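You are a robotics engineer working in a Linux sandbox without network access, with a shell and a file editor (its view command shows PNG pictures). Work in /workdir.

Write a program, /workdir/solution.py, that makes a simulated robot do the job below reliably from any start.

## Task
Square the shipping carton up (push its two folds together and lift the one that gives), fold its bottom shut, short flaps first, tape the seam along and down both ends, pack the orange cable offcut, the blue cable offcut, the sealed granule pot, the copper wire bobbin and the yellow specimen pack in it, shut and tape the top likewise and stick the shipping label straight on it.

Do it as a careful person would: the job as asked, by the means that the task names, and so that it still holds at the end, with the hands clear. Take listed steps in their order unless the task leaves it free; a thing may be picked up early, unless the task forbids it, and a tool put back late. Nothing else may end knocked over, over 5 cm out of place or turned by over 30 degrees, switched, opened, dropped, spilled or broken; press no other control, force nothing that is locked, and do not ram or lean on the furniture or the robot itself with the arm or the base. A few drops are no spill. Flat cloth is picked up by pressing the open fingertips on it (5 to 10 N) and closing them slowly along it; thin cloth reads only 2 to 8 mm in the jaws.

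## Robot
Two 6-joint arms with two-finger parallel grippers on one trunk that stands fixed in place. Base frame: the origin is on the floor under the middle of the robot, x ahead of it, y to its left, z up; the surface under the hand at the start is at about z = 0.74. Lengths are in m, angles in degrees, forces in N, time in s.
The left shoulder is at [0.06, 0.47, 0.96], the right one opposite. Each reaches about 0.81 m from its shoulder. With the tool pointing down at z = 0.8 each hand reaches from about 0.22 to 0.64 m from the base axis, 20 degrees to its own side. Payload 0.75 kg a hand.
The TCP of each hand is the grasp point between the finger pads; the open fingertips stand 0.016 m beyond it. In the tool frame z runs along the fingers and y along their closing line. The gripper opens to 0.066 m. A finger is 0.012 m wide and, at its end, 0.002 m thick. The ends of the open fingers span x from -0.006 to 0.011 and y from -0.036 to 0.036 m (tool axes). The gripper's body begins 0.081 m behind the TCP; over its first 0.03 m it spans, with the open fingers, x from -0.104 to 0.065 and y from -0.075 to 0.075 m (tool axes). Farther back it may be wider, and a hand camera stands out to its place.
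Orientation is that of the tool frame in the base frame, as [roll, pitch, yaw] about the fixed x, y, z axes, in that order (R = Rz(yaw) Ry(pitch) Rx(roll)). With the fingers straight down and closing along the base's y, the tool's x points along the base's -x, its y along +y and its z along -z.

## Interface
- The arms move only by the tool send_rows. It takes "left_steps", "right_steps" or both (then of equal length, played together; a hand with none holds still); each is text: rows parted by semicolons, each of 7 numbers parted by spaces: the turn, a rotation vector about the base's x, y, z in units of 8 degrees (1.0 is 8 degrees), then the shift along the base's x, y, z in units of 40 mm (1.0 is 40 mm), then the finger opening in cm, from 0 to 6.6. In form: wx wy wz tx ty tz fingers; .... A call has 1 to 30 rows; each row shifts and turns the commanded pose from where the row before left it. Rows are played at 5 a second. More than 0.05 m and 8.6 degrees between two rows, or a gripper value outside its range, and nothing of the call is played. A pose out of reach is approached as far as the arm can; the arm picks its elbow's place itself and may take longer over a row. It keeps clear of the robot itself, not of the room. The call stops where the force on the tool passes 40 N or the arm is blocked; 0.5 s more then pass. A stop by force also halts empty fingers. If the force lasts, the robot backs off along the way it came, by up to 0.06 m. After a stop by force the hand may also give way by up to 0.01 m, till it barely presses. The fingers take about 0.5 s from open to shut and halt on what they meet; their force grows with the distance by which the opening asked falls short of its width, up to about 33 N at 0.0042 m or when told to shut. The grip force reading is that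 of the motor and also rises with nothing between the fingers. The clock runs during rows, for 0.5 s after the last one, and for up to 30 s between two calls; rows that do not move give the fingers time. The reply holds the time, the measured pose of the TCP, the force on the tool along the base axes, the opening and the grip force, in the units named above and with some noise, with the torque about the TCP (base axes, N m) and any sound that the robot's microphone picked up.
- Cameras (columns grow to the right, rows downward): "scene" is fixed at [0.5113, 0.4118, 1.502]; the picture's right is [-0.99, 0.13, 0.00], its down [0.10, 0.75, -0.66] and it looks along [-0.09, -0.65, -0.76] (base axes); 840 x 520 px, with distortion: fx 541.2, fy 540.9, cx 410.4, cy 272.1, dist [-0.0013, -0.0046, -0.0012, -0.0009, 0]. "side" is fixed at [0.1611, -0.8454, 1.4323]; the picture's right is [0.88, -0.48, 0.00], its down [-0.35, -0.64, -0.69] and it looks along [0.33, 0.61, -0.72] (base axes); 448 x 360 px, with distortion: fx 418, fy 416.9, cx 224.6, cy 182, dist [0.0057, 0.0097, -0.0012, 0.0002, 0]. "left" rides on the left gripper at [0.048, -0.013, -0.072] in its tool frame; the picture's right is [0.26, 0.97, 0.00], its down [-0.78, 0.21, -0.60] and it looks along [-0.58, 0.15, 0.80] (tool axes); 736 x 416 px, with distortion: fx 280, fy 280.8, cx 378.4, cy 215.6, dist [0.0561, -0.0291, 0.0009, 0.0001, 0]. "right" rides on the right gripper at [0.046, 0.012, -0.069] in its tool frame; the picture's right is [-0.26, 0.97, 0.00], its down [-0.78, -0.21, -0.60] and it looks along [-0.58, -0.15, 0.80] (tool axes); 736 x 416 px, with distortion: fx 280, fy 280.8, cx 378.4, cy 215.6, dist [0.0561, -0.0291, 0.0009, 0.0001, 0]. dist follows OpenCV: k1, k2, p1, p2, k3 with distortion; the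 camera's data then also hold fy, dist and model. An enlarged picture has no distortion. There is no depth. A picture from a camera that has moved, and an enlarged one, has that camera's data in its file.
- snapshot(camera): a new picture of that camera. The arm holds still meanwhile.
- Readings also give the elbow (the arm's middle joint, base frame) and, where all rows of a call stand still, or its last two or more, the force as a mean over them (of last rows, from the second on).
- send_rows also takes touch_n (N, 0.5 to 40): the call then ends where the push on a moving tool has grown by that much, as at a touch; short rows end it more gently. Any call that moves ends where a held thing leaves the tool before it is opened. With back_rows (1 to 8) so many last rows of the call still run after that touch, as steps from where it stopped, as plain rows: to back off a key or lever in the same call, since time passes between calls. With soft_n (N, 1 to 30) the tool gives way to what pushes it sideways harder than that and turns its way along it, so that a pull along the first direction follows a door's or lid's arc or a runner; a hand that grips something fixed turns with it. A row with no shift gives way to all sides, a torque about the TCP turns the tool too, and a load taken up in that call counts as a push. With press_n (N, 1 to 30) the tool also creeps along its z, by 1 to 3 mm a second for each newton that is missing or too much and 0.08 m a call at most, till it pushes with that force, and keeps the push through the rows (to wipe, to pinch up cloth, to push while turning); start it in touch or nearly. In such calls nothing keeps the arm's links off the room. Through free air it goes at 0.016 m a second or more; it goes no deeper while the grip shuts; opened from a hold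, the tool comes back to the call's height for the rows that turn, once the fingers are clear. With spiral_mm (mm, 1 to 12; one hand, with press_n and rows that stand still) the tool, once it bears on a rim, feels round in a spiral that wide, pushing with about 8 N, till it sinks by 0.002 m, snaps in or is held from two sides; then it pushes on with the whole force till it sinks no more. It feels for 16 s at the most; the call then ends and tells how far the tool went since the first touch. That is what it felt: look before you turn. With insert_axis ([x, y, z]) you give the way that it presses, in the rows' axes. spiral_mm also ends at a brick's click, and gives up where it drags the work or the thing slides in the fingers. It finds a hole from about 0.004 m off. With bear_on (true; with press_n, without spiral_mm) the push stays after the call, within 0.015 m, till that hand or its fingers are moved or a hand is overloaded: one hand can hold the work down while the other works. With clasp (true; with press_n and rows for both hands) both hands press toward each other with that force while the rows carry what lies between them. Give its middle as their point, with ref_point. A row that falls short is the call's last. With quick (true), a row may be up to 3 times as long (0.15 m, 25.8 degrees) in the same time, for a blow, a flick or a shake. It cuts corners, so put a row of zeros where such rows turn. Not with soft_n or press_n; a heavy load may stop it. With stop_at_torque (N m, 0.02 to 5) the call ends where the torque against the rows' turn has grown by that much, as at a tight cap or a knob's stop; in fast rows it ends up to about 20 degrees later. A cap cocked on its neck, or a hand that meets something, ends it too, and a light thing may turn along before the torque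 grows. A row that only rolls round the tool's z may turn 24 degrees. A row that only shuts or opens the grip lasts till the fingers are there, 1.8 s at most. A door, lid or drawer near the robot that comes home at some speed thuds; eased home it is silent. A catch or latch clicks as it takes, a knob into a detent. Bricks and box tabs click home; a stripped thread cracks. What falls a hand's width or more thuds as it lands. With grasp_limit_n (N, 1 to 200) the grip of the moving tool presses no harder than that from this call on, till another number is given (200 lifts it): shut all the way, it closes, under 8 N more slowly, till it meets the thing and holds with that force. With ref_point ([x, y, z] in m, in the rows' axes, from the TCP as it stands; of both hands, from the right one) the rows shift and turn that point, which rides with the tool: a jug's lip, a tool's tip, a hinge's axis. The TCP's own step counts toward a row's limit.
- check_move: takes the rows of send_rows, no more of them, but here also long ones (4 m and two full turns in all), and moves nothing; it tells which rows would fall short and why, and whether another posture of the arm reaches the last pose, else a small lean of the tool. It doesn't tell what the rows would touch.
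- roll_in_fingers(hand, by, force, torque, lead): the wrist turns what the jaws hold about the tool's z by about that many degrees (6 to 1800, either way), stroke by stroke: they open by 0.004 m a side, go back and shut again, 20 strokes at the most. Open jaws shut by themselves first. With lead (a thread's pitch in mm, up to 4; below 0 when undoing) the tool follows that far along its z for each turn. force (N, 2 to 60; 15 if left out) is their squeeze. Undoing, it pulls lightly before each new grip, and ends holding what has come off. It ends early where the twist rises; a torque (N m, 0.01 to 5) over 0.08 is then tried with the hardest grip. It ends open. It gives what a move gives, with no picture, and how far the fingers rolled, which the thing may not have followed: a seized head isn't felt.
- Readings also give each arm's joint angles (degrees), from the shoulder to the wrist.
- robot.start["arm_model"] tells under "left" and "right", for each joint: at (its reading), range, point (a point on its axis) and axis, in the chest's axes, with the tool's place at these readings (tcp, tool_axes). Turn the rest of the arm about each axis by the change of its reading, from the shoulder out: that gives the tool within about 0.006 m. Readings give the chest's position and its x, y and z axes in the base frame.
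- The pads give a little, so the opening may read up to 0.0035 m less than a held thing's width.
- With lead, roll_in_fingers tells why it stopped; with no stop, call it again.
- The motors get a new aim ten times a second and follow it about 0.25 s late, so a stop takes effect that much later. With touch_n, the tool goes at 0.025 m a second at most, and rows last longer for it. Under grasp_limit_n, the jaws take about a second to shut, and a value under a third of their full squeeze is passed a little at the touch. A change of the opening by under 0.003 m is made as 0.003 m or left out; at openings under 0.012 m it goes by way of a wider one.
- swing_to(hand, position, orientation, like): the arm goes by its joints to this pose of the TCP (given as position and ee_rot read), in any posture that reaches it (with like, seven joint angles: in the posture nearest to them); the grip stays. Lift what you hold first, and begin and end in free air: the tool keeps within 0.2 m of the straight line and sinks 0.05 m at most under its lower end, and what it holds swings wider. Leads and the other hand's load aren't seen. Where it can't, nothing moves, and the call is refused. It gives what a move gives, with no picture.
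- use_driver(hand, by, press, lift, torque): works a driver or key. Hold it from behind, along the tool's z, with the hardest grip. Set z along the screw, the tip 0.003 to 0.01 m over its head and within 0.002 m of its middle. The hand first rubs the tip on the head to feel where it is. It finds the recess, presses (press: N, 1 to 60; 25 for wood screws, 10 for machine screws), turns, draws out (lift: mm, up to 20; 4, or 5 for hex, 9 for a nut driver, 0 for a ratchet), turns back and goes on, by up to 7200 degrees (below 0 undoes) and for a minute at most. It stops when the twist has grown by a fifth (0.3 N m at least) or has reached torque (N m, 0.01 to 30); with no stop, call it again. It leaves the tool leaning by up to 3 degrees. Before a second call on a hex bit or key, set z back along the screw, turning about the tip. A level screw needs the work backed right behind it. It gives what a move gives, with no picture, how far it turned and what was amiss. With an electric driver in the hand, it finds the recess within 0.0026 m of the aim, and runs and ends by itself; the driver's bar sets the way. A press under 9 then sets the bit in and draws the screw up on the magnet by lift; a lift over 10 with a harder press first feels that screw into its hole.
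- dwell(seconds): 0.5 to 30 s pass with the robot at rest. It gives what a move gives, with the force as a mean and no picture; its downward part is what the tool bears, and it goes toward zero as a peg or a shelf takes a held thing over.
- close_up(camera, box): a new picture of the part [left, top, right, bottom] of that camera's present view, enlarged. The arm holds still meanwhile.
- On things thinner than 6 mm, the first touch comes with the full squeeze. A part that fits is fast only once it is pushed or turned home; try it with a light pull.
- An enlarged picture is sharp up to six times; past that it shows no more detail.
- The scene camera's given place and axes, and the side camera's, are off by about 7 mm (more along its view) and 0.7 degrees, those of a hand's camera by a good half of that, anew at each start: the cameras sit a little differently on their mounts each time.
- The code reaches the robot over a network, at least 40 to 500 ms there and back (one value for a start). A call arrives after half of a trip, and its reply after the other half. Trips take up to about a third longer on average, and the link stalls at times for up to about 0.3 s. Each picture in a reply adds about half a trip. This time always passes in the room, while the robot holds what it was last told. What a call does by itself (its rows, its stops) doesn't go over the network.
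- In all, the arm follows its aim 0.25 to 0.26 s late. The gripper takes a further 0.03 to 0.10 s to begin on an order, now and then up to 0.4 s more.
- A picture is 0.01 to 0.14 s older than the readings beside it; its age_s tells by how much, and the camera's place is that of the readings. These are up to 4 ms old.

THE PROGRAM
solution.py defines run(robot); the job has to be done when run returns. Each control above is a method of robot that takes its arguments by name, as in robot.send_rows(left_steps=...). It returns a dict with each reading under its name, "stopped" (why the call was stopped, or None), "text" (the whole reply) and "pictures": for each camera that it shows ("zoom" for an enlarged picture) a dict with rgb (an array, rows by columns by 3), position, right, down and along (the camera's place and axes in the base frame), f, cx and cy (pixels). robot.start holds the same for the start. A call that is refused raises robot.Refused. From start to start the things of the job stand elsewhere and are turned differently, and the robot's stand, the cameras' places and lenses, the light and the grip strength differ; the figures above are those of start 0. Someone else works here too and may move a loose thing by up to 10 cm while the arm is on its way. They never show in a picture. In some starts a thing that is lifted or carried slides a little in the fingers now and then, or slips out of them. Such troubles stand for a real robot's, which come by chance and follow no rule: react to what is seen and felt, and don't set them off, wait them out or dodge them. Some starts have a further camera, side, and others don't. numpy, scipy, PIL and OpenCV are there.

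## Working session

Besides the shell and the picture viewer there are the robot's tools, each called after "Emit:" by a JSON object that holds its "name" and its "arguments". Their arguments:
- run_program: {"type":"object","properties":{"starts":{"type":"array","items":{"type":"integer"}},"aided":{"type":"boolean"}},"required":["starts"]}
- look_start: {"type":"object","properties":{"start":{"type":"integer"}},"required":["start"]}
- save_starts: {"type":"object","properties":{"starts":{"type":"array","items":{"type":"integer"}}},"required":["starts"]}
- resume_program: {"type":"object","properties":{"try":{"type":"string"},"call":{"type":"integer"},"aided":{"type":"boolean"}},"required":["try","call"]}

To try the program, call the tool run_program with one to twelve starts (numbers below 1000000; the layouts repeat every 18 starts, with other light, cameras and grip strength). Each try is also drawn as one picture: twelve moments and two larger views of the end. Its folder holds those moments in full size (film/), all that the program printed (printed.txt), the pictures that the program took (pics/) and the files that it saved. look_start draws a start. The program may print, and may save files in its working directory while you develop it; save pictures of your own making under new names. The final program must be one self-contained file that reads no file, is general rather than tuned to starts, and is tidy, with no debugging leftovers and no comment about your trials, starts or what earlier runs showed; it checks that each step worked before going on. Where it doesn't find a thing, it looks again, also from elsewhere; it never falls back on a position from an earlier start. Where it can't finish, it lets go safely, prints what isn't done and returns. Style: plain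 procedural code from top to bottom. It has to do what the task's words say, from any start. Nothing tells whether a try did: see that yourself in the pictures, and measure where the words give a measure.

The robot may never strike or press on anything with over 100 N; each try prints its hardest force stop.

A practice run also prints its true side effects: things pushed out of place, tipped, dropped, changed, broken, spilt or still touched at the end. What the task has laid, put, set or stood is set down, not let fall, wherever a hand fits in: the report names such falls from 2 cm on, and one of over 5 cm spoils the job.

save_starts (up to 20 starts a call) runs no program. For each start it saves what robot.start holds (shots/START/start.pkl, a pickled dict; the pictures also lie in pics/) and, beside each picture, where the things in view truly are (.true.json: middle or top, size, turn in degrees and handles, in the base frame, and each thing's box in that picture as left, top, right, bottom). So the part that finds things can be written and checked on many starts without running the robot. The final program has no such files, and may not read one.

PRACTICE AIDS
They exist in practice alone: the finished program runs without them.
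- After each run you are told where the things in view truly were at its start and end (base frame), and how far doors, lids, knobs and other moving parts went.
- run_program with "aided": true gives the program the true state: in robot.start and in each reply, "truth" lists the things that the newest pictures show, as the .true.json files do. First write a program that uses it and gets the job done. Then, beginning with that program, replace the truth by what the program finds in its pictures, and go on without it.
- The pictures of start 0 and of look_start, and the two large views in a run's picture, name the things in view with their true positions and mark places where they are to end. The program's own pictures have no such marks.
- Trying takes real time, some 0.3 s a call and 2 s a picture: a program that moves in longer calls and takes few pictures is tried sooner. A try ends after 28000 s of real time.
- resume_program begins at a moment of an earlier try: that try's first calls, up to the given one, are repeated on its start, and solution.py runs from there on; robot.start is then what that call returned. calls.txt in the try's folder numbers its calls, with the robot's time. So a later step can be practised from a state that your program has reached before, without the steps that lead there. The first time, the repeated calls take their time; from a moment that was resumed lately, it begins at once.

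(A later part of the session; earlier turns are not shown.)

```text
truly, at the start (base frame, m): shipping carton middle [0.41, -0.072, 0.742], turned -80.0 degrees; orange cable offcut middle [0.327, 0.117, 0.754], turned 1.0 degrees; shipping carton inside top [0.366, -0.079, 0.828], turned -80.0 degrees; blue cable offcut middle [0.312, 0.172, 0.752], turned -3.0 degrees; sealed granule pot middle [0.27, 0.345, 0.76], turned 177.0 degrees; copper wire bobbin middle [0.368, 0.313, 0.758], turned 9.0 degrees; yellow specimen pack middle [0.452, 0.335, 0.754], turned 7.0 degrees; shipping label middle [0.462, 0.169, 0.815], turned -96.0 degrees; shipping carton left bottom flap middle [0.316, -0.052, 0.749], turned to 0.0 degrees (shut 90.0, open 0.0); shipping carton front bottom flap middle [0.318, -0.088, 0.742], turned to 0.0 degrees (shut 90.0, open 0.0); label feeder middle [0.488, 0.167, 0.777], turned -96.0 degrees; shipping carton left wall middle [0.404, -0.037, 0.749], turned to 2.0 degrees (shut 90.0, open 0.0); shipping carton back bottom flap middle [0.346, -0.255, 0.752], turned to 0.0 degrees (shut 90.0, open 0.0); shipping carton left top flap middle [0.493, -0.022, 0.749], turned to 0.0 degrees (shut 90.0, open 0.0); shipping carton front top flap middle [0.503, -0.056, 0.742], turned to 0.0 degrees (shut 90.0, open 0.0); shipping carton back wall middle [0.438, -0.239, 0.752], turned to 178.0 degrees (shut 90.0, open 0.0)
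truly, at the end (base frame, m): shipping carton middle [0.414, -0.099, 0.792], turned -49.0 degrees; orange cable offcut middle [0.371, -0.1, 0.761], turned -48.0 degrees; shipping carton inside top [0.348, -0.155, 0.748], turned -49.0 degrees; blue cable offcut middle [0.291, -0.166, 0.759], turned -50.0 degrees; sealed granule pot middle [0.344, -0.16, 0.763], turned 89.0 degrees; copper wire bobbin middle [0.352, -0.158, 0.801], turned -77.0 degrees; yellow specimen pack middle [0.3, -0.101, 0.761], turned 39.0 degrees; shipping label middle [0.362, -0.108, 0.845], turned -140.0 degrees; red tape gun middle [0.502, -0.491, 0.769], turned 9.0 degrees; label feeder middle [0.488, 0.167, 0.777], turned -96.0 degrees; shipping carton right top flap middle [0.4, -0.217, 0.838], turned to 91.5 degrees (shut 90.0, open 0.0); shipping carton back top flap middle [0.317, -0.186, 0.843], turned to 89.9 degrees (shut 90.0, open 0.0); shipping carton back wall middle [0.284, -0.214, 0.792], turned to 91.1 degrees (shut 90.0, open 0.0); shipping carton right wall middle [0.428, -0.249, 0.792], turned to 88.9 degrees (shut 90.0, open 0.0)
truly, parts that move: shipping carton left bottom flap turns from 90 (shut) to 0 (open) degrees: 0 at the start, -28.8 to 144.7 on the way, 89.7 at the end; shipping carton front bottom flap turns from 90 (shut) to 0 (open) degrees: 0 at the start, 0 to 90.3 on the way, 90 at the end; shipping carton left wall turns from 90 (shut) to 0 (open) degrees: 2 at the start, 2 to 135 on the way, 88.9 at the end; shipping carton back bottom flap turns from 90 (shut) to 0 (open) degrees: 0 at the start, 0 to 90.3 on the way, 90 at the end; shipping carton left top flap turns from 90 (shut) to 0 (open) degrees: 0 at the start, -29.2 to 137 on the way, 90.2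 at the end; shipping carton front top flap turns from 90 (shut) to 0 (open) degrees: 0 at the start, -2.4 to 90.4 on the way, 90.3 at the end; shipping carton back wall turns from 90 (shut) to 0 (open) degrees: 178 at the start, 45 to 178 on the way, 91.1 at the end; shipping carton right bottom flap turns from 90 (shut) to 0 (open) degrees: -0 at the start, -33.6 to 147.8 on the way, 89.7 at the end
The carton is packed, taped and labelled.

start 283: the program ran to its end; ended at 322 s after 173 calls; force stops 0; side effects: ship carton front bottom is still touched; picture: runs/131_start283/film.png
truly, at the start (base frame, m): shipping carton middle [0.252, -0.233, 0.742], turned -84.0 degrees; orange cable offcut middle [0.283, -0.049, 0.754], turned 163.0 degrees; shipping carton inside top [0.208, -0.237, 0.828], turned -84.0 degrees; blue cable offcut middle [0.274, 0.023, 0.752], turned -3.0 degrees; sealed granule pot middle [0.345, 0.084, 0.76], turned -93.0 degrees; copper wire bobbin middle [0.372, 0.156, 0.758], turned 124.0 degrees; yellow specimen pack middle [0.521, 0.168, 0.754], turned 126.0 degrees; shipping label middle [0.481, 0.005, 0.815], turned -105.0 degrees; leaflet middle [0.601, -0.331, 0.873], turned -88.0 degrees; shipping carton back top flap middle [0.362, -0.393, 0.752], turned to 0.0 degrees (shut 90.0, open 0.0); shipping carton right top flap middle [0.362, -0.428, 0.745], turned to -0.0 degrees (shut 90.0, open 0.0); shipping carton back wall middle [0.269, -0.402, 0.752], turned to 178.0 degrees (shut 90.0, open 0.0); shipping carton right wall middle [0.272, -0.437, 0.745], turned to 2.0 degrees (shut 90.0, open 0.0); shipping carton front top flap middle [0.346, -0.224, 0.742], turned to 0.0 degrees (shut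 90.0, open 0.0); label feeder middle [0.506, -0.001, 0.777], turned -105.0 degrees; shipping carton left top flap middle [0.338, -0.189, 0.749], turned to 0.0 degrees (shut 90.0, open 0.0)
truly, at the end (base frame, m): shipping carton middle [0.257, -0.17, 0.799], turned -95.0 degrees; orange cable offcut middle [0.395, 0.229, 0.754], turned 163.0 degrees; shipping carton inside top [0.255, -0.17, 0.896], turned -95.0 degrees; blue cable offcut middle [0.375, 0.311, 0.752], turned -2.0 degrees; sealed granule pot middle [0.345, 0.085, 0.76], turned -93.0 degrees; copper wire bobbin middle [0.372, 0.156, 0.758], turned 124.0 degrees; yellow specimen pack middle [0.521, 0.168, 0.754], turned 126.0 degrees; shipping label middle [0.481, 0.005, 0.815], turned -105.0 degrees; shipping carton right bottom flap middle [0.201, -0.305, 0.914], turned to -0.0 degrees (shut 90.0, open 0.0); shipping carton right wall middle [0.281, -0.312, 0.875], turned to 78.1 degrees (shut 90.0, open 0.0); shipping carton right top flap middle [0.362, -0.32, 0.836], turned to -0.1 degrees (shut 90.0, open 0.0); shipping carton back bottom flap middle [0.244, -0.204, 0.993], turned to 0.0 degrees (shut 90.0, open 0.0); shipping carton back wall middle [0.328, -0.212, 0.952], turned to 101.9 degrees (shut 90.0, open 0.0); red tape gun middle [0.403, -0.664, 0.769], turned -11.0 degrees; shipping carton back top flap middle [0.412, -0.219, 0.911], turned to 0.0 degrees (shut 90.0, open 0.0); shipping carton left bottom flap middle [0.223, -0.062, 0.915], turned to 0.1 degrees (shut 90.0, open 0.0)
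truly, parts that move: shipping carton back top flap turns from 90 (shut) to 0 (open) degrees: 0 at the start, 0 to 0 on the way, 0 at the end; shipping carton right top flap turns from 90 (shut) to 0 (open) degrees: -0 at the start, -0.1 to -0 on the way, -0.1 at the end; shipping carton back wall turns from 90 (shut) to 0 (open) degrees: 178 at the start, 45 to 178 on the way, 101.9 at the end; shipping carton right wall turns from 90 (shut) to 0 (open) degrees: 2 at the start, 2 to 135 on the way, 78.1 at the end; shipping carton front top flap turns from 90 (shut) to 0 (open) degrees: 0 at the start, 0 to 1.7 on the way, 1.7 at the end; shipping carton left top flap turns from 90 (shut) to 0 (open) degrees: 0 at the start, 0 to 2.9 on the way, 1.3 at the end; shipping carton back bottom flap turns from 90 (shut) to 0 (open) degrees: 0 at the start, 0 to 0 on the way, 0 at the end; shipping carton left wall turns from 90 (shut) to 0 (open) degrees: 2 at the start, 2 to 135 on the way, 78.1 at the end
Stopped, since the carton was not found. Not done: turn it bottom up, fold its bottom shut, tape its bottom, stand it upright, pack the five things, fold its top shut, tape its top, label it.

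start 284: the program ran to its end; ended at 1311 s after 566 calls; force stops 0; side effects: none; picture: runs/131_start284/film.png
truly, at the start (base frame, m): shipping carton middle [0.44, -0.215, 0.742], turned -90.0 degrees; orange cable offcut middle [0.375, -0.04, 0.754], turned 0.0 degrees; shipping carton inside top [0.395, -0.215, 0.828], turned -90.0 degrees; blue cable offcut middle [0.375, 0.02, 0.752], turned 0.0 degrees; sealed granule pot middle [0.378, 0.122, 0.76], turned 159.0 degrees; copper wire bobbin middle [0.504, 0.208, 0.758], turned 161.0 degrees; yellow specimen pack middle [0.51, 0.115, 0.754], turned -90.0 degrees; shipping label middle [0.56, 0.0, 0.815], turned -90.0 degrees; shipping carton back wall middle [0.44, -0.385, 0.752], turned to 178.0 degrees (shut 90.0, open 0.0); shipping carton back top flap middle [0.534, -0.385, 0.752], turned to 0.0 degrees (shut 90.0, open 0.0); shipping carton right wall middle [0.44, -0.42, 0.745], turned to 2.0 degrees (shut 90.0, open 0.0); shipping carton right top flap middle [0.53, -0.42, 0.745], turned to -0.0 degrees (shut 90.0, open 0.0); shipping carton back bottom flap middle [0.346, -0.385, 0.752], turned to 0.0 degrees (shut 90.0, open 0.0); shipping carton right bottom flap middle [0.35, -0.42, 0.745], turned to -0.0 degrees (shut 90.0, open 0.0); shipping carton front top flap middle [0.534, -0.215, 0.742], turned to 0.0 degrees (shut 90.0, open 0.0); shipping carton left wall middle [0.44, -0.18, 0.749], turned to 2.0 degrees (shut 90.0, open 0.0)
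truly, at the end (base frame, m): shipping carton middle [0.434, -0.106, 0.792], turned -48.0 degrees; orange cable offcut middle [0.392, -0.116, 0.761], turned -48.0 degrees; shipping carton inside top [0.369, -0.163, 0.748], turned -48.0 degrees; blue cable offcut middle [0.314, -0.184, 0.759], turned -50.0 degrees; sealed granule pot middle [0.371, -0.173, 0.763], turned 50.0 degrees; copper wire bobbin middle [0.372, -0.173, 0.801], turned 53.0 degrees; yellow specimen pack middle [0.321, -0.116, 0.761], turned -137.0 degrees; shipping label middle [0.384, -0.118, 0.845], turned -140.0 degrees; red tape gun middle [0.458, -0.632, 0.769], turned 13.0 degrees; shipping carton back top flap middle [0.337, -0.193, 0.843], turned to 89.9 degrees (shut 90.0, open 0.0); shipping carton right top flap middle [0.422, -0.223, 0.838], turned to 91.7 degrees (shut 90.0, open 0.0); shipping carton back wall middle [0.305, -0.222, 0.792], turned to 90.5 degrees (shut 90.0, open 0.0)
truly, parts that move: shipping carton back wall turns from 90 (shut) to 0 (open) degrees: 178 at the start, 45 to 178 on the way, 90.5 at the end; shipping carton back top flap turns from 90 (shut) to 0 (open) degrees: 0 at the start, -2.8 to 90.3 on the way, 89.9 at the end; shipping carton right wall turns from 90 (shut) to 0 (open) degrees: 2 at the start, 2 to 135 on the way, 89.5 at the end; shipping carton right top flap turns from 90 (shut) to 0 (open) degrees: -0 at the start, -32.8 to 150.3 on the way, 91.7 at the end; shipping carton back bottom flap turns from 90 (shut) to 0 (open) degrees: 0 at the start, 0 to 90.3 on the way, 90 at the end; shipping carton right bottom flap turns from 90 (shut) to 0 (open) degrees: -0 at the start, -33.9 to 147.8 on the way, 89.7 at the end; shipping carton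 front top flap turns from 90 (shut) to 0 (open) degrees: 0 at the start, -1.3 to 90.4 on the way, 90.4 at the end; shipping carton left wall turns from 90 (shut) to 0 (open) degrees: 2 at the start, 2 to 135 on the way, 89.5 at the end
The carton is packed, taped and labelled.

start 285: the program ran to its end; ended at 1367 s after 612 calls; force stops 0; side effects: none; picture: runs/131_start285/film.png
truly, at the start (base frame, m): shipping carton middle [0.36, -0.29, 0.742], turned -74.0 degrees; orange cable offcut middle [0.427, -0.047, 0.754], turned 128.0 degrees; shipping carton inside top [0.317, -0.302, 0.828], turned -74.0 degrees; blue cable offcut middle [0.447, 0.18, 0.752], turned 139.0 degrees; sealed granule pot middle [0.41, 0.07, 0.76], turned -81.0 degrees; copper wire bobbin middle [0.314, 0.13, 0.758], turned 86.0 degrees; yellow specimen pack middle [0.528, 0.076, 0.754], turned -81.0 degrees; shipping label middle [0.604, -0.094, 0.815], turned -70.0 degrees; shipping carton left top flap middle [0.436, -0.231, 0.749], turned to 0.0 degrees (shut 90.0, open 0.0); shipping carton left wall middle [0.35, -0.256, 0.749], turned to 2.0 degrees (shut 90.0, open 0.0); shipping carton front top flap middle [0.45, -0.263, 0.742], turned to 0.0 degrees (shut 90.0, open 0.0); shipping carton left bottom flap middle [0.263, -0.281, 0.749], turned to 0.0 degrees (shut 90.0, open 0.0); shipping carton back wall middle [0.408, -0.453, 0.752], turned to 178.0 degrees (shut 90.0, open 0.0); shipping carton back top flap middle [0.498, -0.426, 0.752], turned to 0.0 degrees (shut 90.0, open 0.0); shipping carton front bottom flap middle [0.27, -0.316, 0.742], turned to 0.0 degrees (shut 90.0, open 0.0); shipping carton right top flap middle [0.504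, -0.461, 0.745], turned to -0.0 degrees (shut 90.0, open 0.0)
truly, at the end (base frame, m): shipping carton middle [0.434, -0.097, 0.792], turned -48.0 degrees; shipping carton inside top [0.369, -0.155, 0.748], turned -48.0 degrees; blue cable offcut middle [0.316, -0.175, 0.759], turned 131.0 degrees; sealed granule pot middle [0.369, -0.162, 0.763], turned -165.0 degrees; copper wire bobbin middle [0.371, -0.163, 0.801], turned 4.0 degrees; yellow specimen pack middle [0.32, -0.108, 0.761], turned 41.0 degrees; shipping label middle [0.384, -0.113, 0.845], turned -140.0 degrees; shipping carton back top flap middle [0.339, -0.187, 0.843], turned to 90.0 degrees (shut 90.0, open 0.0); shipping carton right top flap middle [0.422, -0.215, 0.838], turned to 91.9 degrees (shut 90.0, open 0.0); shipping carton back wall middle [0.307, -0.215, 0.792], turned to 91.3 degrees (shut 90.0, open 0.0)
truly, parts that move: shipping carton left top flap turns from 90 (shut) to 0 (open) degrees: 0 at the start, -29 to 137 on the way, 90.2 at the end; shipping carton left wall turns from 90 (shut) to 0 (open) degrees: 2 at the start, 2 to 135 on the way, 88.7 at the end; shipping carton front top flap turns from 90 (shut) to 0 (open) degrees: 0 at the start, -2.5 to 90.4 on the way, 90.3 at the end; shipping carton left bottom flap turns from 90 (shut) to 0 (open) degrees: 0 at the start, -27.9 to 144.7 on the way, 89.7 at the end; shipping carton back wall turns from 90 (shut) to 0 (open) degrees: 178 at the start, 45 to 178 on the way, 91.3 at the end; shipping carton back top flap turns from 90 (shut) to 0 (open) degrees: 0 at the start, -4.2 to 90.3 on the way, 90 at the end; shipping carton front bottom flap turns from 90 (shut) to 0 (open) degrees: 0 at the start, 0 to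 90.3 on the way, 90 at the end; shipping carton right top flap turns from 90 (shut) to 0 (open) degrees: -0 at the start, -32.6 to 150.8 on the way, 91.9 at the end
The carton is packed, taped and labelled.

start 286: the program ran to its end; ended at 1651 s after 657 calls; force stops 0; side effects: none; picture: runs/131_start286/film.png
truly, at the start (base frame, m): shipping carton middle [0.44, -0.218, 0.742], turned -87.0 degrees; orange cable offcut middle [0.407, -0.047, 0.754], turned -12.0 degrees; shipping carton inside top [0.395, -0.22, 0.828], turned -87.0 degrees; blue cable offcut middle [0.409, 0.024, 0.752], turned 2.0 degrees; sealed granule pot middle [0.503, 0.194, 0.76], turned 69.0 degrees; copper wire bobbin middle [0.434, 0.096, 0.758], turned -79.0 degrees; yellow specimen pack middle [0.318, 0.114, 0.754], turned -62.0 degrees; shipping label middle [0.571, 0.021, 0.815], turned -56.0 degrees; shipping carton left bottom flap middle [0.348, -0.187, 0.749], turned to 0.0 degrees (shut 90.0, open 0.0); shipping carton front bottom flap middle [0.346, -0.223, 0.742], turned to 0.0 degrees (shut 90.0, open 0.0); shipping carton left wall middle [0.438, -0.183, 0.749], turned to 2.0 degrees (shut 90.0, open 0.0); label feeder middle [0.592, 0.035, 0.777], turned -56.0 degrees; shipping carton left top flap middle [0.528, -0.179, 0.749], turned to 0.0 degrees (shut 90.0, open 0.0); shipping carton back bottom flap middle [0.353, -0.392, 0.752], turned to 0.0 degrees (shut 90.0, open 0.0); shipping carton front top flap middle [0.533, -0.214, 0.742], turned to 0.0 degrees (shut 90.0, open 0.0); shipping carton back wall middle [0.447, -0.388, 0.752], turned to 178.0 degrees (shut 90.0, open 0.0)
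truly, at the end (base frame, m): shipping carton middle [0.438, -0.105, 0.792], turned -50.0 degrees; orange cable offcut middle [0.394, -0.11, 0.761], turned -51.0 degrees; shipping carton inside top [0.371, -0.161, 0.748], turned -50.0 degrees; blue cable offcut middle [0.315, -0.175, 0.759], turned -51.0 degrees; copper wire bobbin middle [0.371, -0.173, 0.801], turned -157.0 degrees; yellow specimen pack middle [0.325, -0.108, 0.761], turned 41.0 degrees; shipping label middle [0.387, -0.114, 0.845], turned -143.0 degrees; shipping carton right top flap middle [0.421, -0.222, 0.839], turned to 90.6 degrees (shut 90.0, open 0.0); shipping carton back top flap middle [0.338, -0.189, 0.843], turned to 89.9 degrees (shut 90.0, open 0.0)
truly, parts that move: shipping carton left bottom flap turns from 90 (shut) to 0 (open) degrees: 0 at the start, -28.5 to 144.4 on the way, 89.7 at the end; shipping carton front bottom flap turns from 90 (shut) to 0 (open) degrees: 0 at the start, 0 to 90.3 on the way, 90 at the end; shipping carton left wall turns from 90 (shut) to 0 (open) degrees: 2 at the start, 2 to 135 on the way, 89.6 at the end; shipping carton left top flap turns from 90 (shut) to 0 (open) degrees: 0 at the start, -26.6 to 137 on the way, 90.1 at the end; shipping carton back bottom flap turns from 90 (shut) to 0 (open) degrees: 0 at the start, 0 to 90.3 on the way, 90 at the end; shipping carton front top flap turns from 90 (shut) to 0 (open) degrees: 0 at the start, -1.6 to 90.3 on the way, 90.3 at the end; shipping carton back wall turns from 90 (shut) to 0 (open) degrees: 178 at the start, 45 to 178 on the way, 90.4 at the end; shipping carton right bottom flap turns from 90 (shut) to 0 (open) degrees: -0 at the start, -34.5 to 146.8 on the way, 89.7 at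 the end
The carton is packed, taped and labelled.

start 287: the program ran to its end; ended at 1277 s after 557 calls; force stops 0; side effects: none; picture: runs/131_start287/film.png
truly, at the start (base frame, m): shipping carton middle [0.369, -0.126, 0.742], turned -79.0 degrees; orange cable offcut middle [0.389, 0.077, 0.754], turned -3.0 degrees; shipping carton inside top [0.325, -0.135, 0.828], turned -79.0 degrees; blue cable offcut middle [0.464, 0.33, 0.752], turned 93.0 degrees; sealed granule pot middle [0.389, 0.289, 0.76], turned -93.0 degrees; copper wire bobbin middle [0.39, 0.17, 0.758], turned -122.0 degrees; yellow specimen pack middle [0.638, 0.244, 0.754], turned -143.0 degrees; shipping label middle [0.56, 0.08, 0.815], turned -98.0 degrees; shipping carton left wall middle [0.362, -0.092, 0.749], turned to 2.0 degrees (shut 90.0, open 0.0); shipping carton left bottom flap middle [0.274, -0.109, 0.749], turned to 0.0 degrees (shut 90.0, open 0.0); shipping carton front bottom flap middle [0.277, -0.145, 0.742], turned to 0.0 degrees (shut 90.0, open 0.0); shipping carton left top flap middle [0.45, -0.074, 0.749], turned to 0.0 degrees (shut 90.0, open 0.0); shipping carton front top flap middle [0.461, -0.107, 0.742], turned to 0.0 degrees (shut 90.0, open 0.0); shipping carton back wall middle [0.402, -0.292, 0.752], turned to 178.0 degrees (shut 90.0, open 0.0); shipping carton back bottom flap middle [0.311, -0.311, 0.752], turned to 0.0 degrees (shut 90.0, open 0.0); shipping carton back top flap middle [0.494, -0.274, 0.752], turned to 0.0 degrees (shut 90.0, open 0.0)
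truly, at the end (base frame, m): shipping carton middle [0.435, -0.102, 0.792], turned -49.0 degrees; orange cable offcut middle [0.388, -0.106, 0.761], turned -48.0 degrees; shipping carton inside top [0.37, -0.159, 0.748], turned -49.0 degrees; blue cable offcut middle [0.313, -0.174, 0.759], turned -49.0 degrees; sealed granule pot middle [0.37, -0.162, 0.763], turned 155.0 degrees; copper wire bobbin middle [0.368, -0.161, 0.801], turned 157.0 degrees; yellow specimen pack middle [0.322, -0.106, 0.761], turned 41.0 degrees; shipping label middle [0.384, -0.112, 0.845], turned -141.0 degrees; red tape gun middle [0.529, -0.515, 0.769], turned 19.0 degrees; shipping carton right top flap middle [0.422, -0.22, 0.839], turned to 90.5 degrees (shut 90.0, open 0.0); shipping carton back top flap middle [0.339, -0.19, 0.843], turned to 90.0 degrees (shut 90.0, open 0.0); shipping carton back wall middle [0.307, -0.219, 0.792], turned to 91.4 degrees (shut 90.0, open 0.0)
truly, parts that move: shipping carton left wall turns from 90 (shut) to 0 (open) degrees: 2 at the start, 2 to 135 on the way, 88.6 at the end; shipping carton left bottom flap turns from 90 (shut) to 0 (open) degrees: 0 at the start, -27.4 to 144.6 on the way, 89.7 at the end; shipping carton front bottom flap turns from 90 (shut) to 0 (open) degrees: 0 at the start, 0 to 90.3 on the way, 90 at the end; shipping carton left top flap turns from 90 (shut) to 0 (open) degrees: 0 at the start, -27.2 to 137 on the way, 90.1 at the end; shipping carton front top flap turns from 90 (shut) to 0 (open) degrees: 0 at the start, -1.7 to 90.3 on the way, 90.3 at the end; shipping carton back wall turns from 90 (shut) to 0 (open) degrees: 178 at the start, 45 to 178 on the way, 91.4 at the end; shipping carton back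 bottom flap turns from 90 (shut) to 0 (open) degrees: 0 at the start, 0 to 90.3 on the way, 90 at the end; shipping carton back top flap turns from 90 (shut) to 0 (open) degrees: 0 at the start, -6 to 90.3 on the way, 90 at the end
The carton is packed, taped and labelled.
```

```bash
cd /workdir; cmp solution.py /tmp/solution_129.py && echo same; python - <<'E'
import glob
from PIL import Image, ImageDraw
for s,n in ((279,24),(283,24)):
    F=sorted(f for f in glob.glob(f'runs/131_start{s}/pics/*.png') if '/000' not in f)[-n:]
    W,H=460,260
    im=Image.new('RGB',(4*W,6*H))
    for i,f in enumerate(F):
        t=Image.open(f).convert('RGB').resize((W,H)); ImageDraw.Draw(t).text((4,4),f.split('/')[-1],fill=(255,0,0))
        im.paste(t,(i%4*W,i//4*H))
    im.save(f'/tmp/f{s}.png')
E
ls src; cat src/h_*.py | head -220; cat src/z_*.py src/m_*.py 2>/dev/null
```

```text
same
a_motion.py
b_vision.py
c_things.py
d_room.py
dev.py
e_survey.py
f_items.py
g_carton.py
h_square.py
i_flaps.py
j_tape.py
k_pack.py
l_label.py
z_run.py


# ---------------------------------------------------------------- squaring the carton up

FOLD, SHORT_WALL = 0.2055, 0.17  # from the flat carton's middle to its folds; from a fold to the next crease
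LAST_PUSH = 0.05  # how far the left hand pushes its fold on, to bring the walls past the upright
NARROW, WIDE = (0.013, 0.023), (0.032, 0.013)  # the right hand's opening and distance before a fold that lies shut, and before one that gapes
GYRATION = 0.125  # of the flat carton, on the table
LYING_CLASP, FLIP_HEIGHT = TABLE + 0.13, TABLE + 0.23


def knife(p, az, tilt, gap, finger=1):
    """The waypoint with one finger above the other and the lower one's tip at p, or with finger -1 the upper one's."""
    R = max((tool(az, tilt, roll) for roll in (90, -90)), key=lambda R: -R[0, 0])
    return tip_at(p + R[:, 1] * np.sign(R[2, 1]) * finger * (gap / 2 + 0.001), R, gap)


def at_folds(flat, z, entry=NARROW):
    """Waypoints that put the shut left hand before the left fold, and the right hand's fingertips before the raised right one."""
    middle, e = at_height(flat, z), heading(flat[2])
    return {"left": knife(middle - e * (FOLD + 0.014), flat[2], 33, 0), "right": knife(middle + e * (FOLD + entry[1]), flat[2] + 180, 35, entry[0])}


def room_at_folds(flat):
    return margin(at_folds(flat, TABLE).items(), S["clouds"][GUN])


def pushing(flat, z=TABLE + 0.007):
    """The left hand's waypoint when it has pushed its fold on."""
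    return knife(at_height(flat, z) + heading(flat[2]) * (LAST_PUSH + 0.002 - FOLD), flat[2], 45, 0)


def tube_of(flat):
    """The carton that a flat one opens into."""
    return np.r_[flat[:2] - heading(flat[2])[:2] * (SHORT_WALL / 2 - LAST_PUSH), flat[2], np.zeros(5)]


def squaring_place():
    """The place for the flat carton that leaves most room for opening it, when it leans over its left fold, and for turning it over."""
    cloud = obstacles("flat", *ITEMS)

    def worth(flat):
        point = at_height(tube_of(flat), LYING_CLASP)
        poses = [*at_folds(flat, TABLE).items(), ("left", pushing(flat)), *clasp_on(point, flat[2], 90, 90, 0.025).items(),
                 *clasp_on(at_height(point, FLIP_HEIGHT), flat[2], 90, 180).items()]
        along, across, up = ((cloud - at_height(flat, TABLE)) @ rot(Z, flat[2])).T
        beside = np.max([np.abs(across) - 0.137, along - FOLD, 0.7 * (-FOLD - np.clip(up - LAST_PUSH, 0, 0.08) - along)], 0).min()
        least = min(beside, flat[0] - S["edge"] - 0.035, margin(poses, cloud), 0.025)
        return least - 0.03 * np.linalg.norm((flat - [0.35, -0.3, -90]) * [1, 1, 0.004])

    return max(map(A, product(np.arange(0.32, 0.42, 0.01), np.arange(-0.38, -0.14, 0.01), range(-99, -77, 3))), key=worth)


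def drag_plan(flat, goal):
    """Where on the flat carton to press, in which orientation, and to which pose to draw it next.

    Drawn at a point beside the line of its middle it turns; a turn may so need a longer way than the goal asks for."""
    cloud = obstacles("flat", "platform")
    for share, turn, extra, ahead in product((1, 0.7, 0.4), (1, 0.5, 0), (0, 0.03, -0.03, 0.06, -0.06, 0.1), (0.03, 0, 0.07, -0.03)):
        step = (goal - flat) * [share, share, turn] + Y * extra
        way = np.linalg.norm(step[:2]) + 1e-6
        spot = A([ahead, -GYRATION ** 2 * np.radians(step[2]) / way, 0.0125]) @ rot(Z, azimuth(step) - flat[2] - step[2] / 2).T
        if (np.abs(spot[:2]) < (0.15, 0.09)).all() and apart(frame(*flat + step)(filled(FLAT, 0.02)), cloud) > 0.01:
            R = press_on("right", "flat", OPEN, [frame(*at)(spot) for at in (flat, flat + step)])
            if R is not None:
                return spot, R, flat + step
    raise Failed("there is no room to draw the flat carton")


def drag_flat(goal):
    """Slide the flat carton to its place under the fingertips."""
    for tries in range(8):
        see_flat()
        flat = S["at"]["flat"]
        if np.linalg.norm((flat - goal) * [1, 1, 0.0025]) < 0.008 + 0.003 * tries and room_at_folds(flat) > 0.007 - 0.0015 * tries:
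            return
        spot, R, target = drag_plan(flat, goal)
        way = [tip_at(frame(*at)(spot) - Z * 7 * give("right", frame(*at)(spot)), rot(Z, at[2] - (flat[2] + target[2]) / 2) @ R, OPEN) for at in (flat, target)]
        travel(right=(at_height(way[0][0], TABLE + 0.055), *way[0][1:]))
        move("right", *way, step=0.008, turn=2)
        move("right", shifted("right", at_height(-lag("right"), 0)), step=0.004)
        move("right", shifted("right", Z * 0.06), step=0.02)
        note("flat", target)
    raise Failed("the flat carton could not be drawn to where both hands reach it")


def press_flat():
    """Lay the carton flat again under the fingertips, since it may stand half open after a try that failed."""
    way = frame(*S["at"]["flat"])([(0.1 + SHORT_WALL * (cos(w) - 1), 0, 0.007 + (SHORT_WALL - 0.003) * sin(w)) for w in range(80, -1, -8)])
    R = press_on("right", "flat", OPEN, way[::-5])
    if R is not None and not travel(left=REST["left"], right=tip_at(way[0] + Z * 0.03, R, OPEN)):
        move("right", *(tip_at(p, R) for p in way), step=0.01)
        move("right", shifted("right", Z * 0.08), step=0.02)


def open_flat(entry):
    """Push the folds together and lift the right one, over and past the upright, since the creases spring back."""
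    flat = S["at"]["flat"]
    e = heading(flat[2])
    travel(**at_folds(flat, TABLE + 0.025, entry))
    settle(**at_folds(flat, TABLE + 0.025, entry))
    together([at_folds(flat, TABLE - 0.002, entry)], step=0.006)
    floor, eased = fingertips("left")[2], Z * (lag("right")[2] - 0.0012)
    jammed = go(left=[shifted("left", e * 0.002), shifted("left", e * 0.013 - Z * 0.001)],
                right=[shifted("right", eased), shifted("right", eased - e * 0.027)], step=0.004)
    (start, R), hinge = pose("right"), at_height(flat, TABLE + 0.007) + e * (FOLD - SHORT_WALL + LAST_PUSH + 0.026)
    depth = 10 * give("right", hinge)

    def swing(w):
        return e * cos(w) + Z * sin(w)

    def lifting(w, gap=entry[0]):
        return start + SHORT_WALL * (swing(w) - swing(2)) - 0.006 * swing(w) + R[:, 1] * np.sign(R[2, 1]) * (gap - entry[0]) / 2, None, gap

    def on_top(first, last, depth):
        """The upper fingertip presses on the top wall, so that the carton cannot slide away; the lower one lies behind the fold."""
        return [knife(hinge + SHORT_WALL * swing(w) - 0.026 * e - depth * Z, flat[2] + 180, 13, WIDE[0], -1)
                for w in np.linspace(first, last, int(abs(last - first) / 2) + 1)]

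    if (jammed or move("right", *map(lifting, range(4, 73, 2)))
            or go(left=[shifted("left", Z * (lag("left")[2] + 0.007))], right=[lifting(72, gap) for gap in np.linspace(entry[0], WIDE[0], 4)[1:]], hold=2)
            or go(left=[pushing(flat, floor + 0.007)], right=on_top(100, 100, depth), step=0.004, turn=1.5, hold=2)):
        go(left=[shifted("left", Z * 0.1 - e * 0.1)], right=[shifted("right", Z * 0.03 + e * 0.05)], step=0.012)
        return False
    depth += np.clip(depth + 0.003 - lag("right")[2], 0, 0.008)
    move("right", *on_top(100, 100, depth), hold=2)
    move("left", shifted("left", -e * 0.06 + Z * 0.04), shifted("left", -e * 0.16 + Z * 0.13), step=0.025)
    move("right", *on_top(100, 134, depth))
    wait(25)
    move("right", *on_top(134, 94, depth - 0.01))
    move("right", shifted("right", Z * 0.04 + e * 0.03), step=0.006)
    note_carton(tube_of(flat), "lying")
    if sees_carton(loose=2):
        return True
    del S["clouds"]["carton"]
    note("flat", flat)
    return False


# ---------------------------------------------------------------- turning it over and moving it

def work_place():
    """Where the carton is folded and taped. It is turned away from a near leaflet, the more so when it stands low."""
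    near = np.clip((0.6 - S["at"].get("leaflet", [1])[0]) / 0.1, 0, 1.1) * (1 if S["stance"] == "upright" else 0.62)
    return A([np.clip(S["edge"] + 0.115, 0.35, 0.385), -0.17, -47]) - near * A([0.032, 0.038, 13])


def standing_place(y, keys):
    """A place near y for the carton to stand squarely before the robot, with room for the hands at the clasps that keys gives for it."""
    cloud = obstacles("carton", *ITEMS)

    def worth(place):
        body = filled(carton_parts(np.r_[place, np.zeros(5)], "upright")[0], 0.03)
        hands = margin([pair for key in keys(place) for pair in clasp_on(*key, 0.015).items()], cloud)
        return min(hands, apart(body, cloud), place[0] - S["edge"] - 0.06, 0.025) - 0.05 * np.linalg.norm(place[:2] - [work_place()[0], y])

    return max((A([x, y + dy, -90]) for x in np.arange(0.3, 0.4, 0.015) for dy in np.arange(-0.08, 0.11, 0.02)), key=worth)


def stand_bottom_up():
    """Clasp the lying carton and turn its bottom flaps up."""
    rise = LYING_CLASP - MIDDLE["lying"]

    def standing(place):
        return [(at_height(place, z) + X * rise, -90, 90, 180) for z in (FLIP_HEIGHT, MIDDLE["bottom up"] + OFF_MIDDLE - 0.002)]

    for _ in range(3):
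        (centre, az, e, n), lying = carton_axes(), S["box"]
        place, point = standing_place(-0.17, standing), at_height(centre, LYING_CLASP) - e * rise * sin(lying[3]) - n * OFF_MIDDLE
        carry([(point, az, 90, 90), *((at_height(point, FLIP_HEIGHT), az, 90, spin) for spin in (90, 180)), *standing(place)], FIRM)
        note_carton(np.r_[place, lying[3], 0, 0, 0, 0], "bottom up")
        if sees_carton(loose=3):
            return
        note_carton(lying, "lying")
        see_carton(loose=2)
    raise Failed("the carton could not be stood on its top flaps")


def flap_grips(box, splay, gap, lift=0):
    """Waypoints that put both hands' fingers astride the upper short flaps, with these bent outward by splay."""
    grips = {}
    for hand, side in (("left", -1), ("right", 1)):
        out = side * heading(box[2] + box[3])
        hinge = at_height(box, carton_top() - 0.006 + lift) + side * heading(box[2]) * (HALF_LENGTH - 0.002)
        R = max((tool(azimuth(-out), SPLAY, roll) for roll in (90, -90)), key=lambda R: -R[0, 0])
        grips[hand] = tip_at(hinge + 0.06 * (Z * cos(splay[hand]) + out * sin(splay[hand])), R, gap)
    return grips


def carry_to(place):
    """Lift the standing carton by its short flaps and set it down at another place, with its walls square."""
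    for _ in range(4):
        box, goal, splayed = S["box"][:4], np.r_[place, 0], {h: SPLAY for h in HANDS}
        now = {"left": -S["box"][5], "right": -S["box"][4]}
        travel(**flap_grips(box, now, OPEN, 0.05))
        settle(**flap_grips(box, now, OPEN, 0.05))
        together([flap_grips(box, now, OPEN), flap_grips(box, splayed, 0.04), flap_grips(box, splayed, 0)], step=0.008, hold=4)
        way = [flap_grips(box + (goal - box) * k, splayed, 0, 0.02) for k in np.linspace(0, 1, 9)]
        together([*way, flap_grips(goal, splayed, 0, -0.001)], step=0.008, turn=3, hold=1)
        together([flap_grips(goal, splayed, 0.06)] * 3 + [flap_grips(goal, splayed, 0.06, 0.06)], step=0.015)
        note_carton(np.r_[goal, -SPLAY / 2, -SPLAY / 2, S["box"][6:]])
        see_carton(loose=10)
        if np.linalg.norm((S["box"][:4] - goal) * [1, 1, 0.003, 0.004]) < 0.022:
            return
    raise Failed("the carton could not be put in place")


def slide_to(place, within=0.022):
    """Clasp the standing carton by its end walls and slide it to another place."""
    for _ in range(4):
        if np.linalg.norm((S["box"][:3] - place) * [1, 1, 0.003]) < within:
            return
        carry([(at_height(at, MIDDLE[S["stance"]]), at[2], STEEP_TILT, 0) for at in (S["box"], place)], LIGHT)
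        note_carton(np.r_[place, S["box"][3:]])
        see_carton(loose=3)


def stand_upright():
    """Slide the carton round until it stands squarely before the robot, clasp it and turn its taped bottom down."""
    def turning(place):


# ---------------------------------------------------------------- the job

def square_up():
    for entry in (NARROW, NARROW, WIDE, NARROW, WIDE):
        goal = squaring_place()
        if room_at_folds(goal) < 0.009:
            take_gun()
            put_gun_down(A([S["gun home"][0], S["gun home"][1] - 0.15, 10]))
            goal = squaring_place()
        clear_table(max(0.03, goal[1] + FOLD + 0.14))
        drag_flat(goal)
        if open_flat(entry):
            return
        press_flat()
    raise Failed("the carton would not open")


def turn_bottom_up():
    stand_bottom_up()
    carry_to(work_place())


def pack_all():
    for name in ITEMS:
        pack(name)


def shut_top():
    carry_to(work_place())
    shut_flaps()


def label_carton():
    stick_label()
    check_label()


def clear_hands():
    """Put down what a hand still holds, and take both hands away."""
    if has_gun() and GUN not in S["clouds"]:
        put_gun_down(S["gun home"])
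    for hand, name in product(HANDS, on_table()):
        if hand in S["load"] and name not in S["clouds"]:
            spot = next(free_spots(name, S["at"][name][:2], (-0.45, S["side"] - 0.03))(), S["at"][name])
            set_down(hand, name, spot, S["aim"][hand][1])
    for hand in HANDS:
        travel(**{hand: REST[hand]})


def run(robot):
    begin(robot)
    steps = [("find the things", survey), ("square the carton up", square_up), ("turn it bottom up", turn_bottom_up),
             ("fold its bottom shut", shut_flaps), ("tape its bottom", tape_up), ("stand it upright", stand_upright),
             ("pack the five things", pack_all), ("fold its top shut", shut_top), ("tape its top", tape_up), ("label it", label_carton)]
    for done, (_, step) in enumerate(steps):
        try:
            step()
        except (Failed, robot.Refused) as trouble:
            print("Stopped, since %s. Not done: %s." % (trouble, ", ".join(what for what, _ in steps[done:])))
            break
    else:
        print("The carton is packed, taped and labelled.")
    try:
        clear_hands()
    except robot.Refused as trouble:
        print("The hands could not be taken away: %s" % trouble)
```

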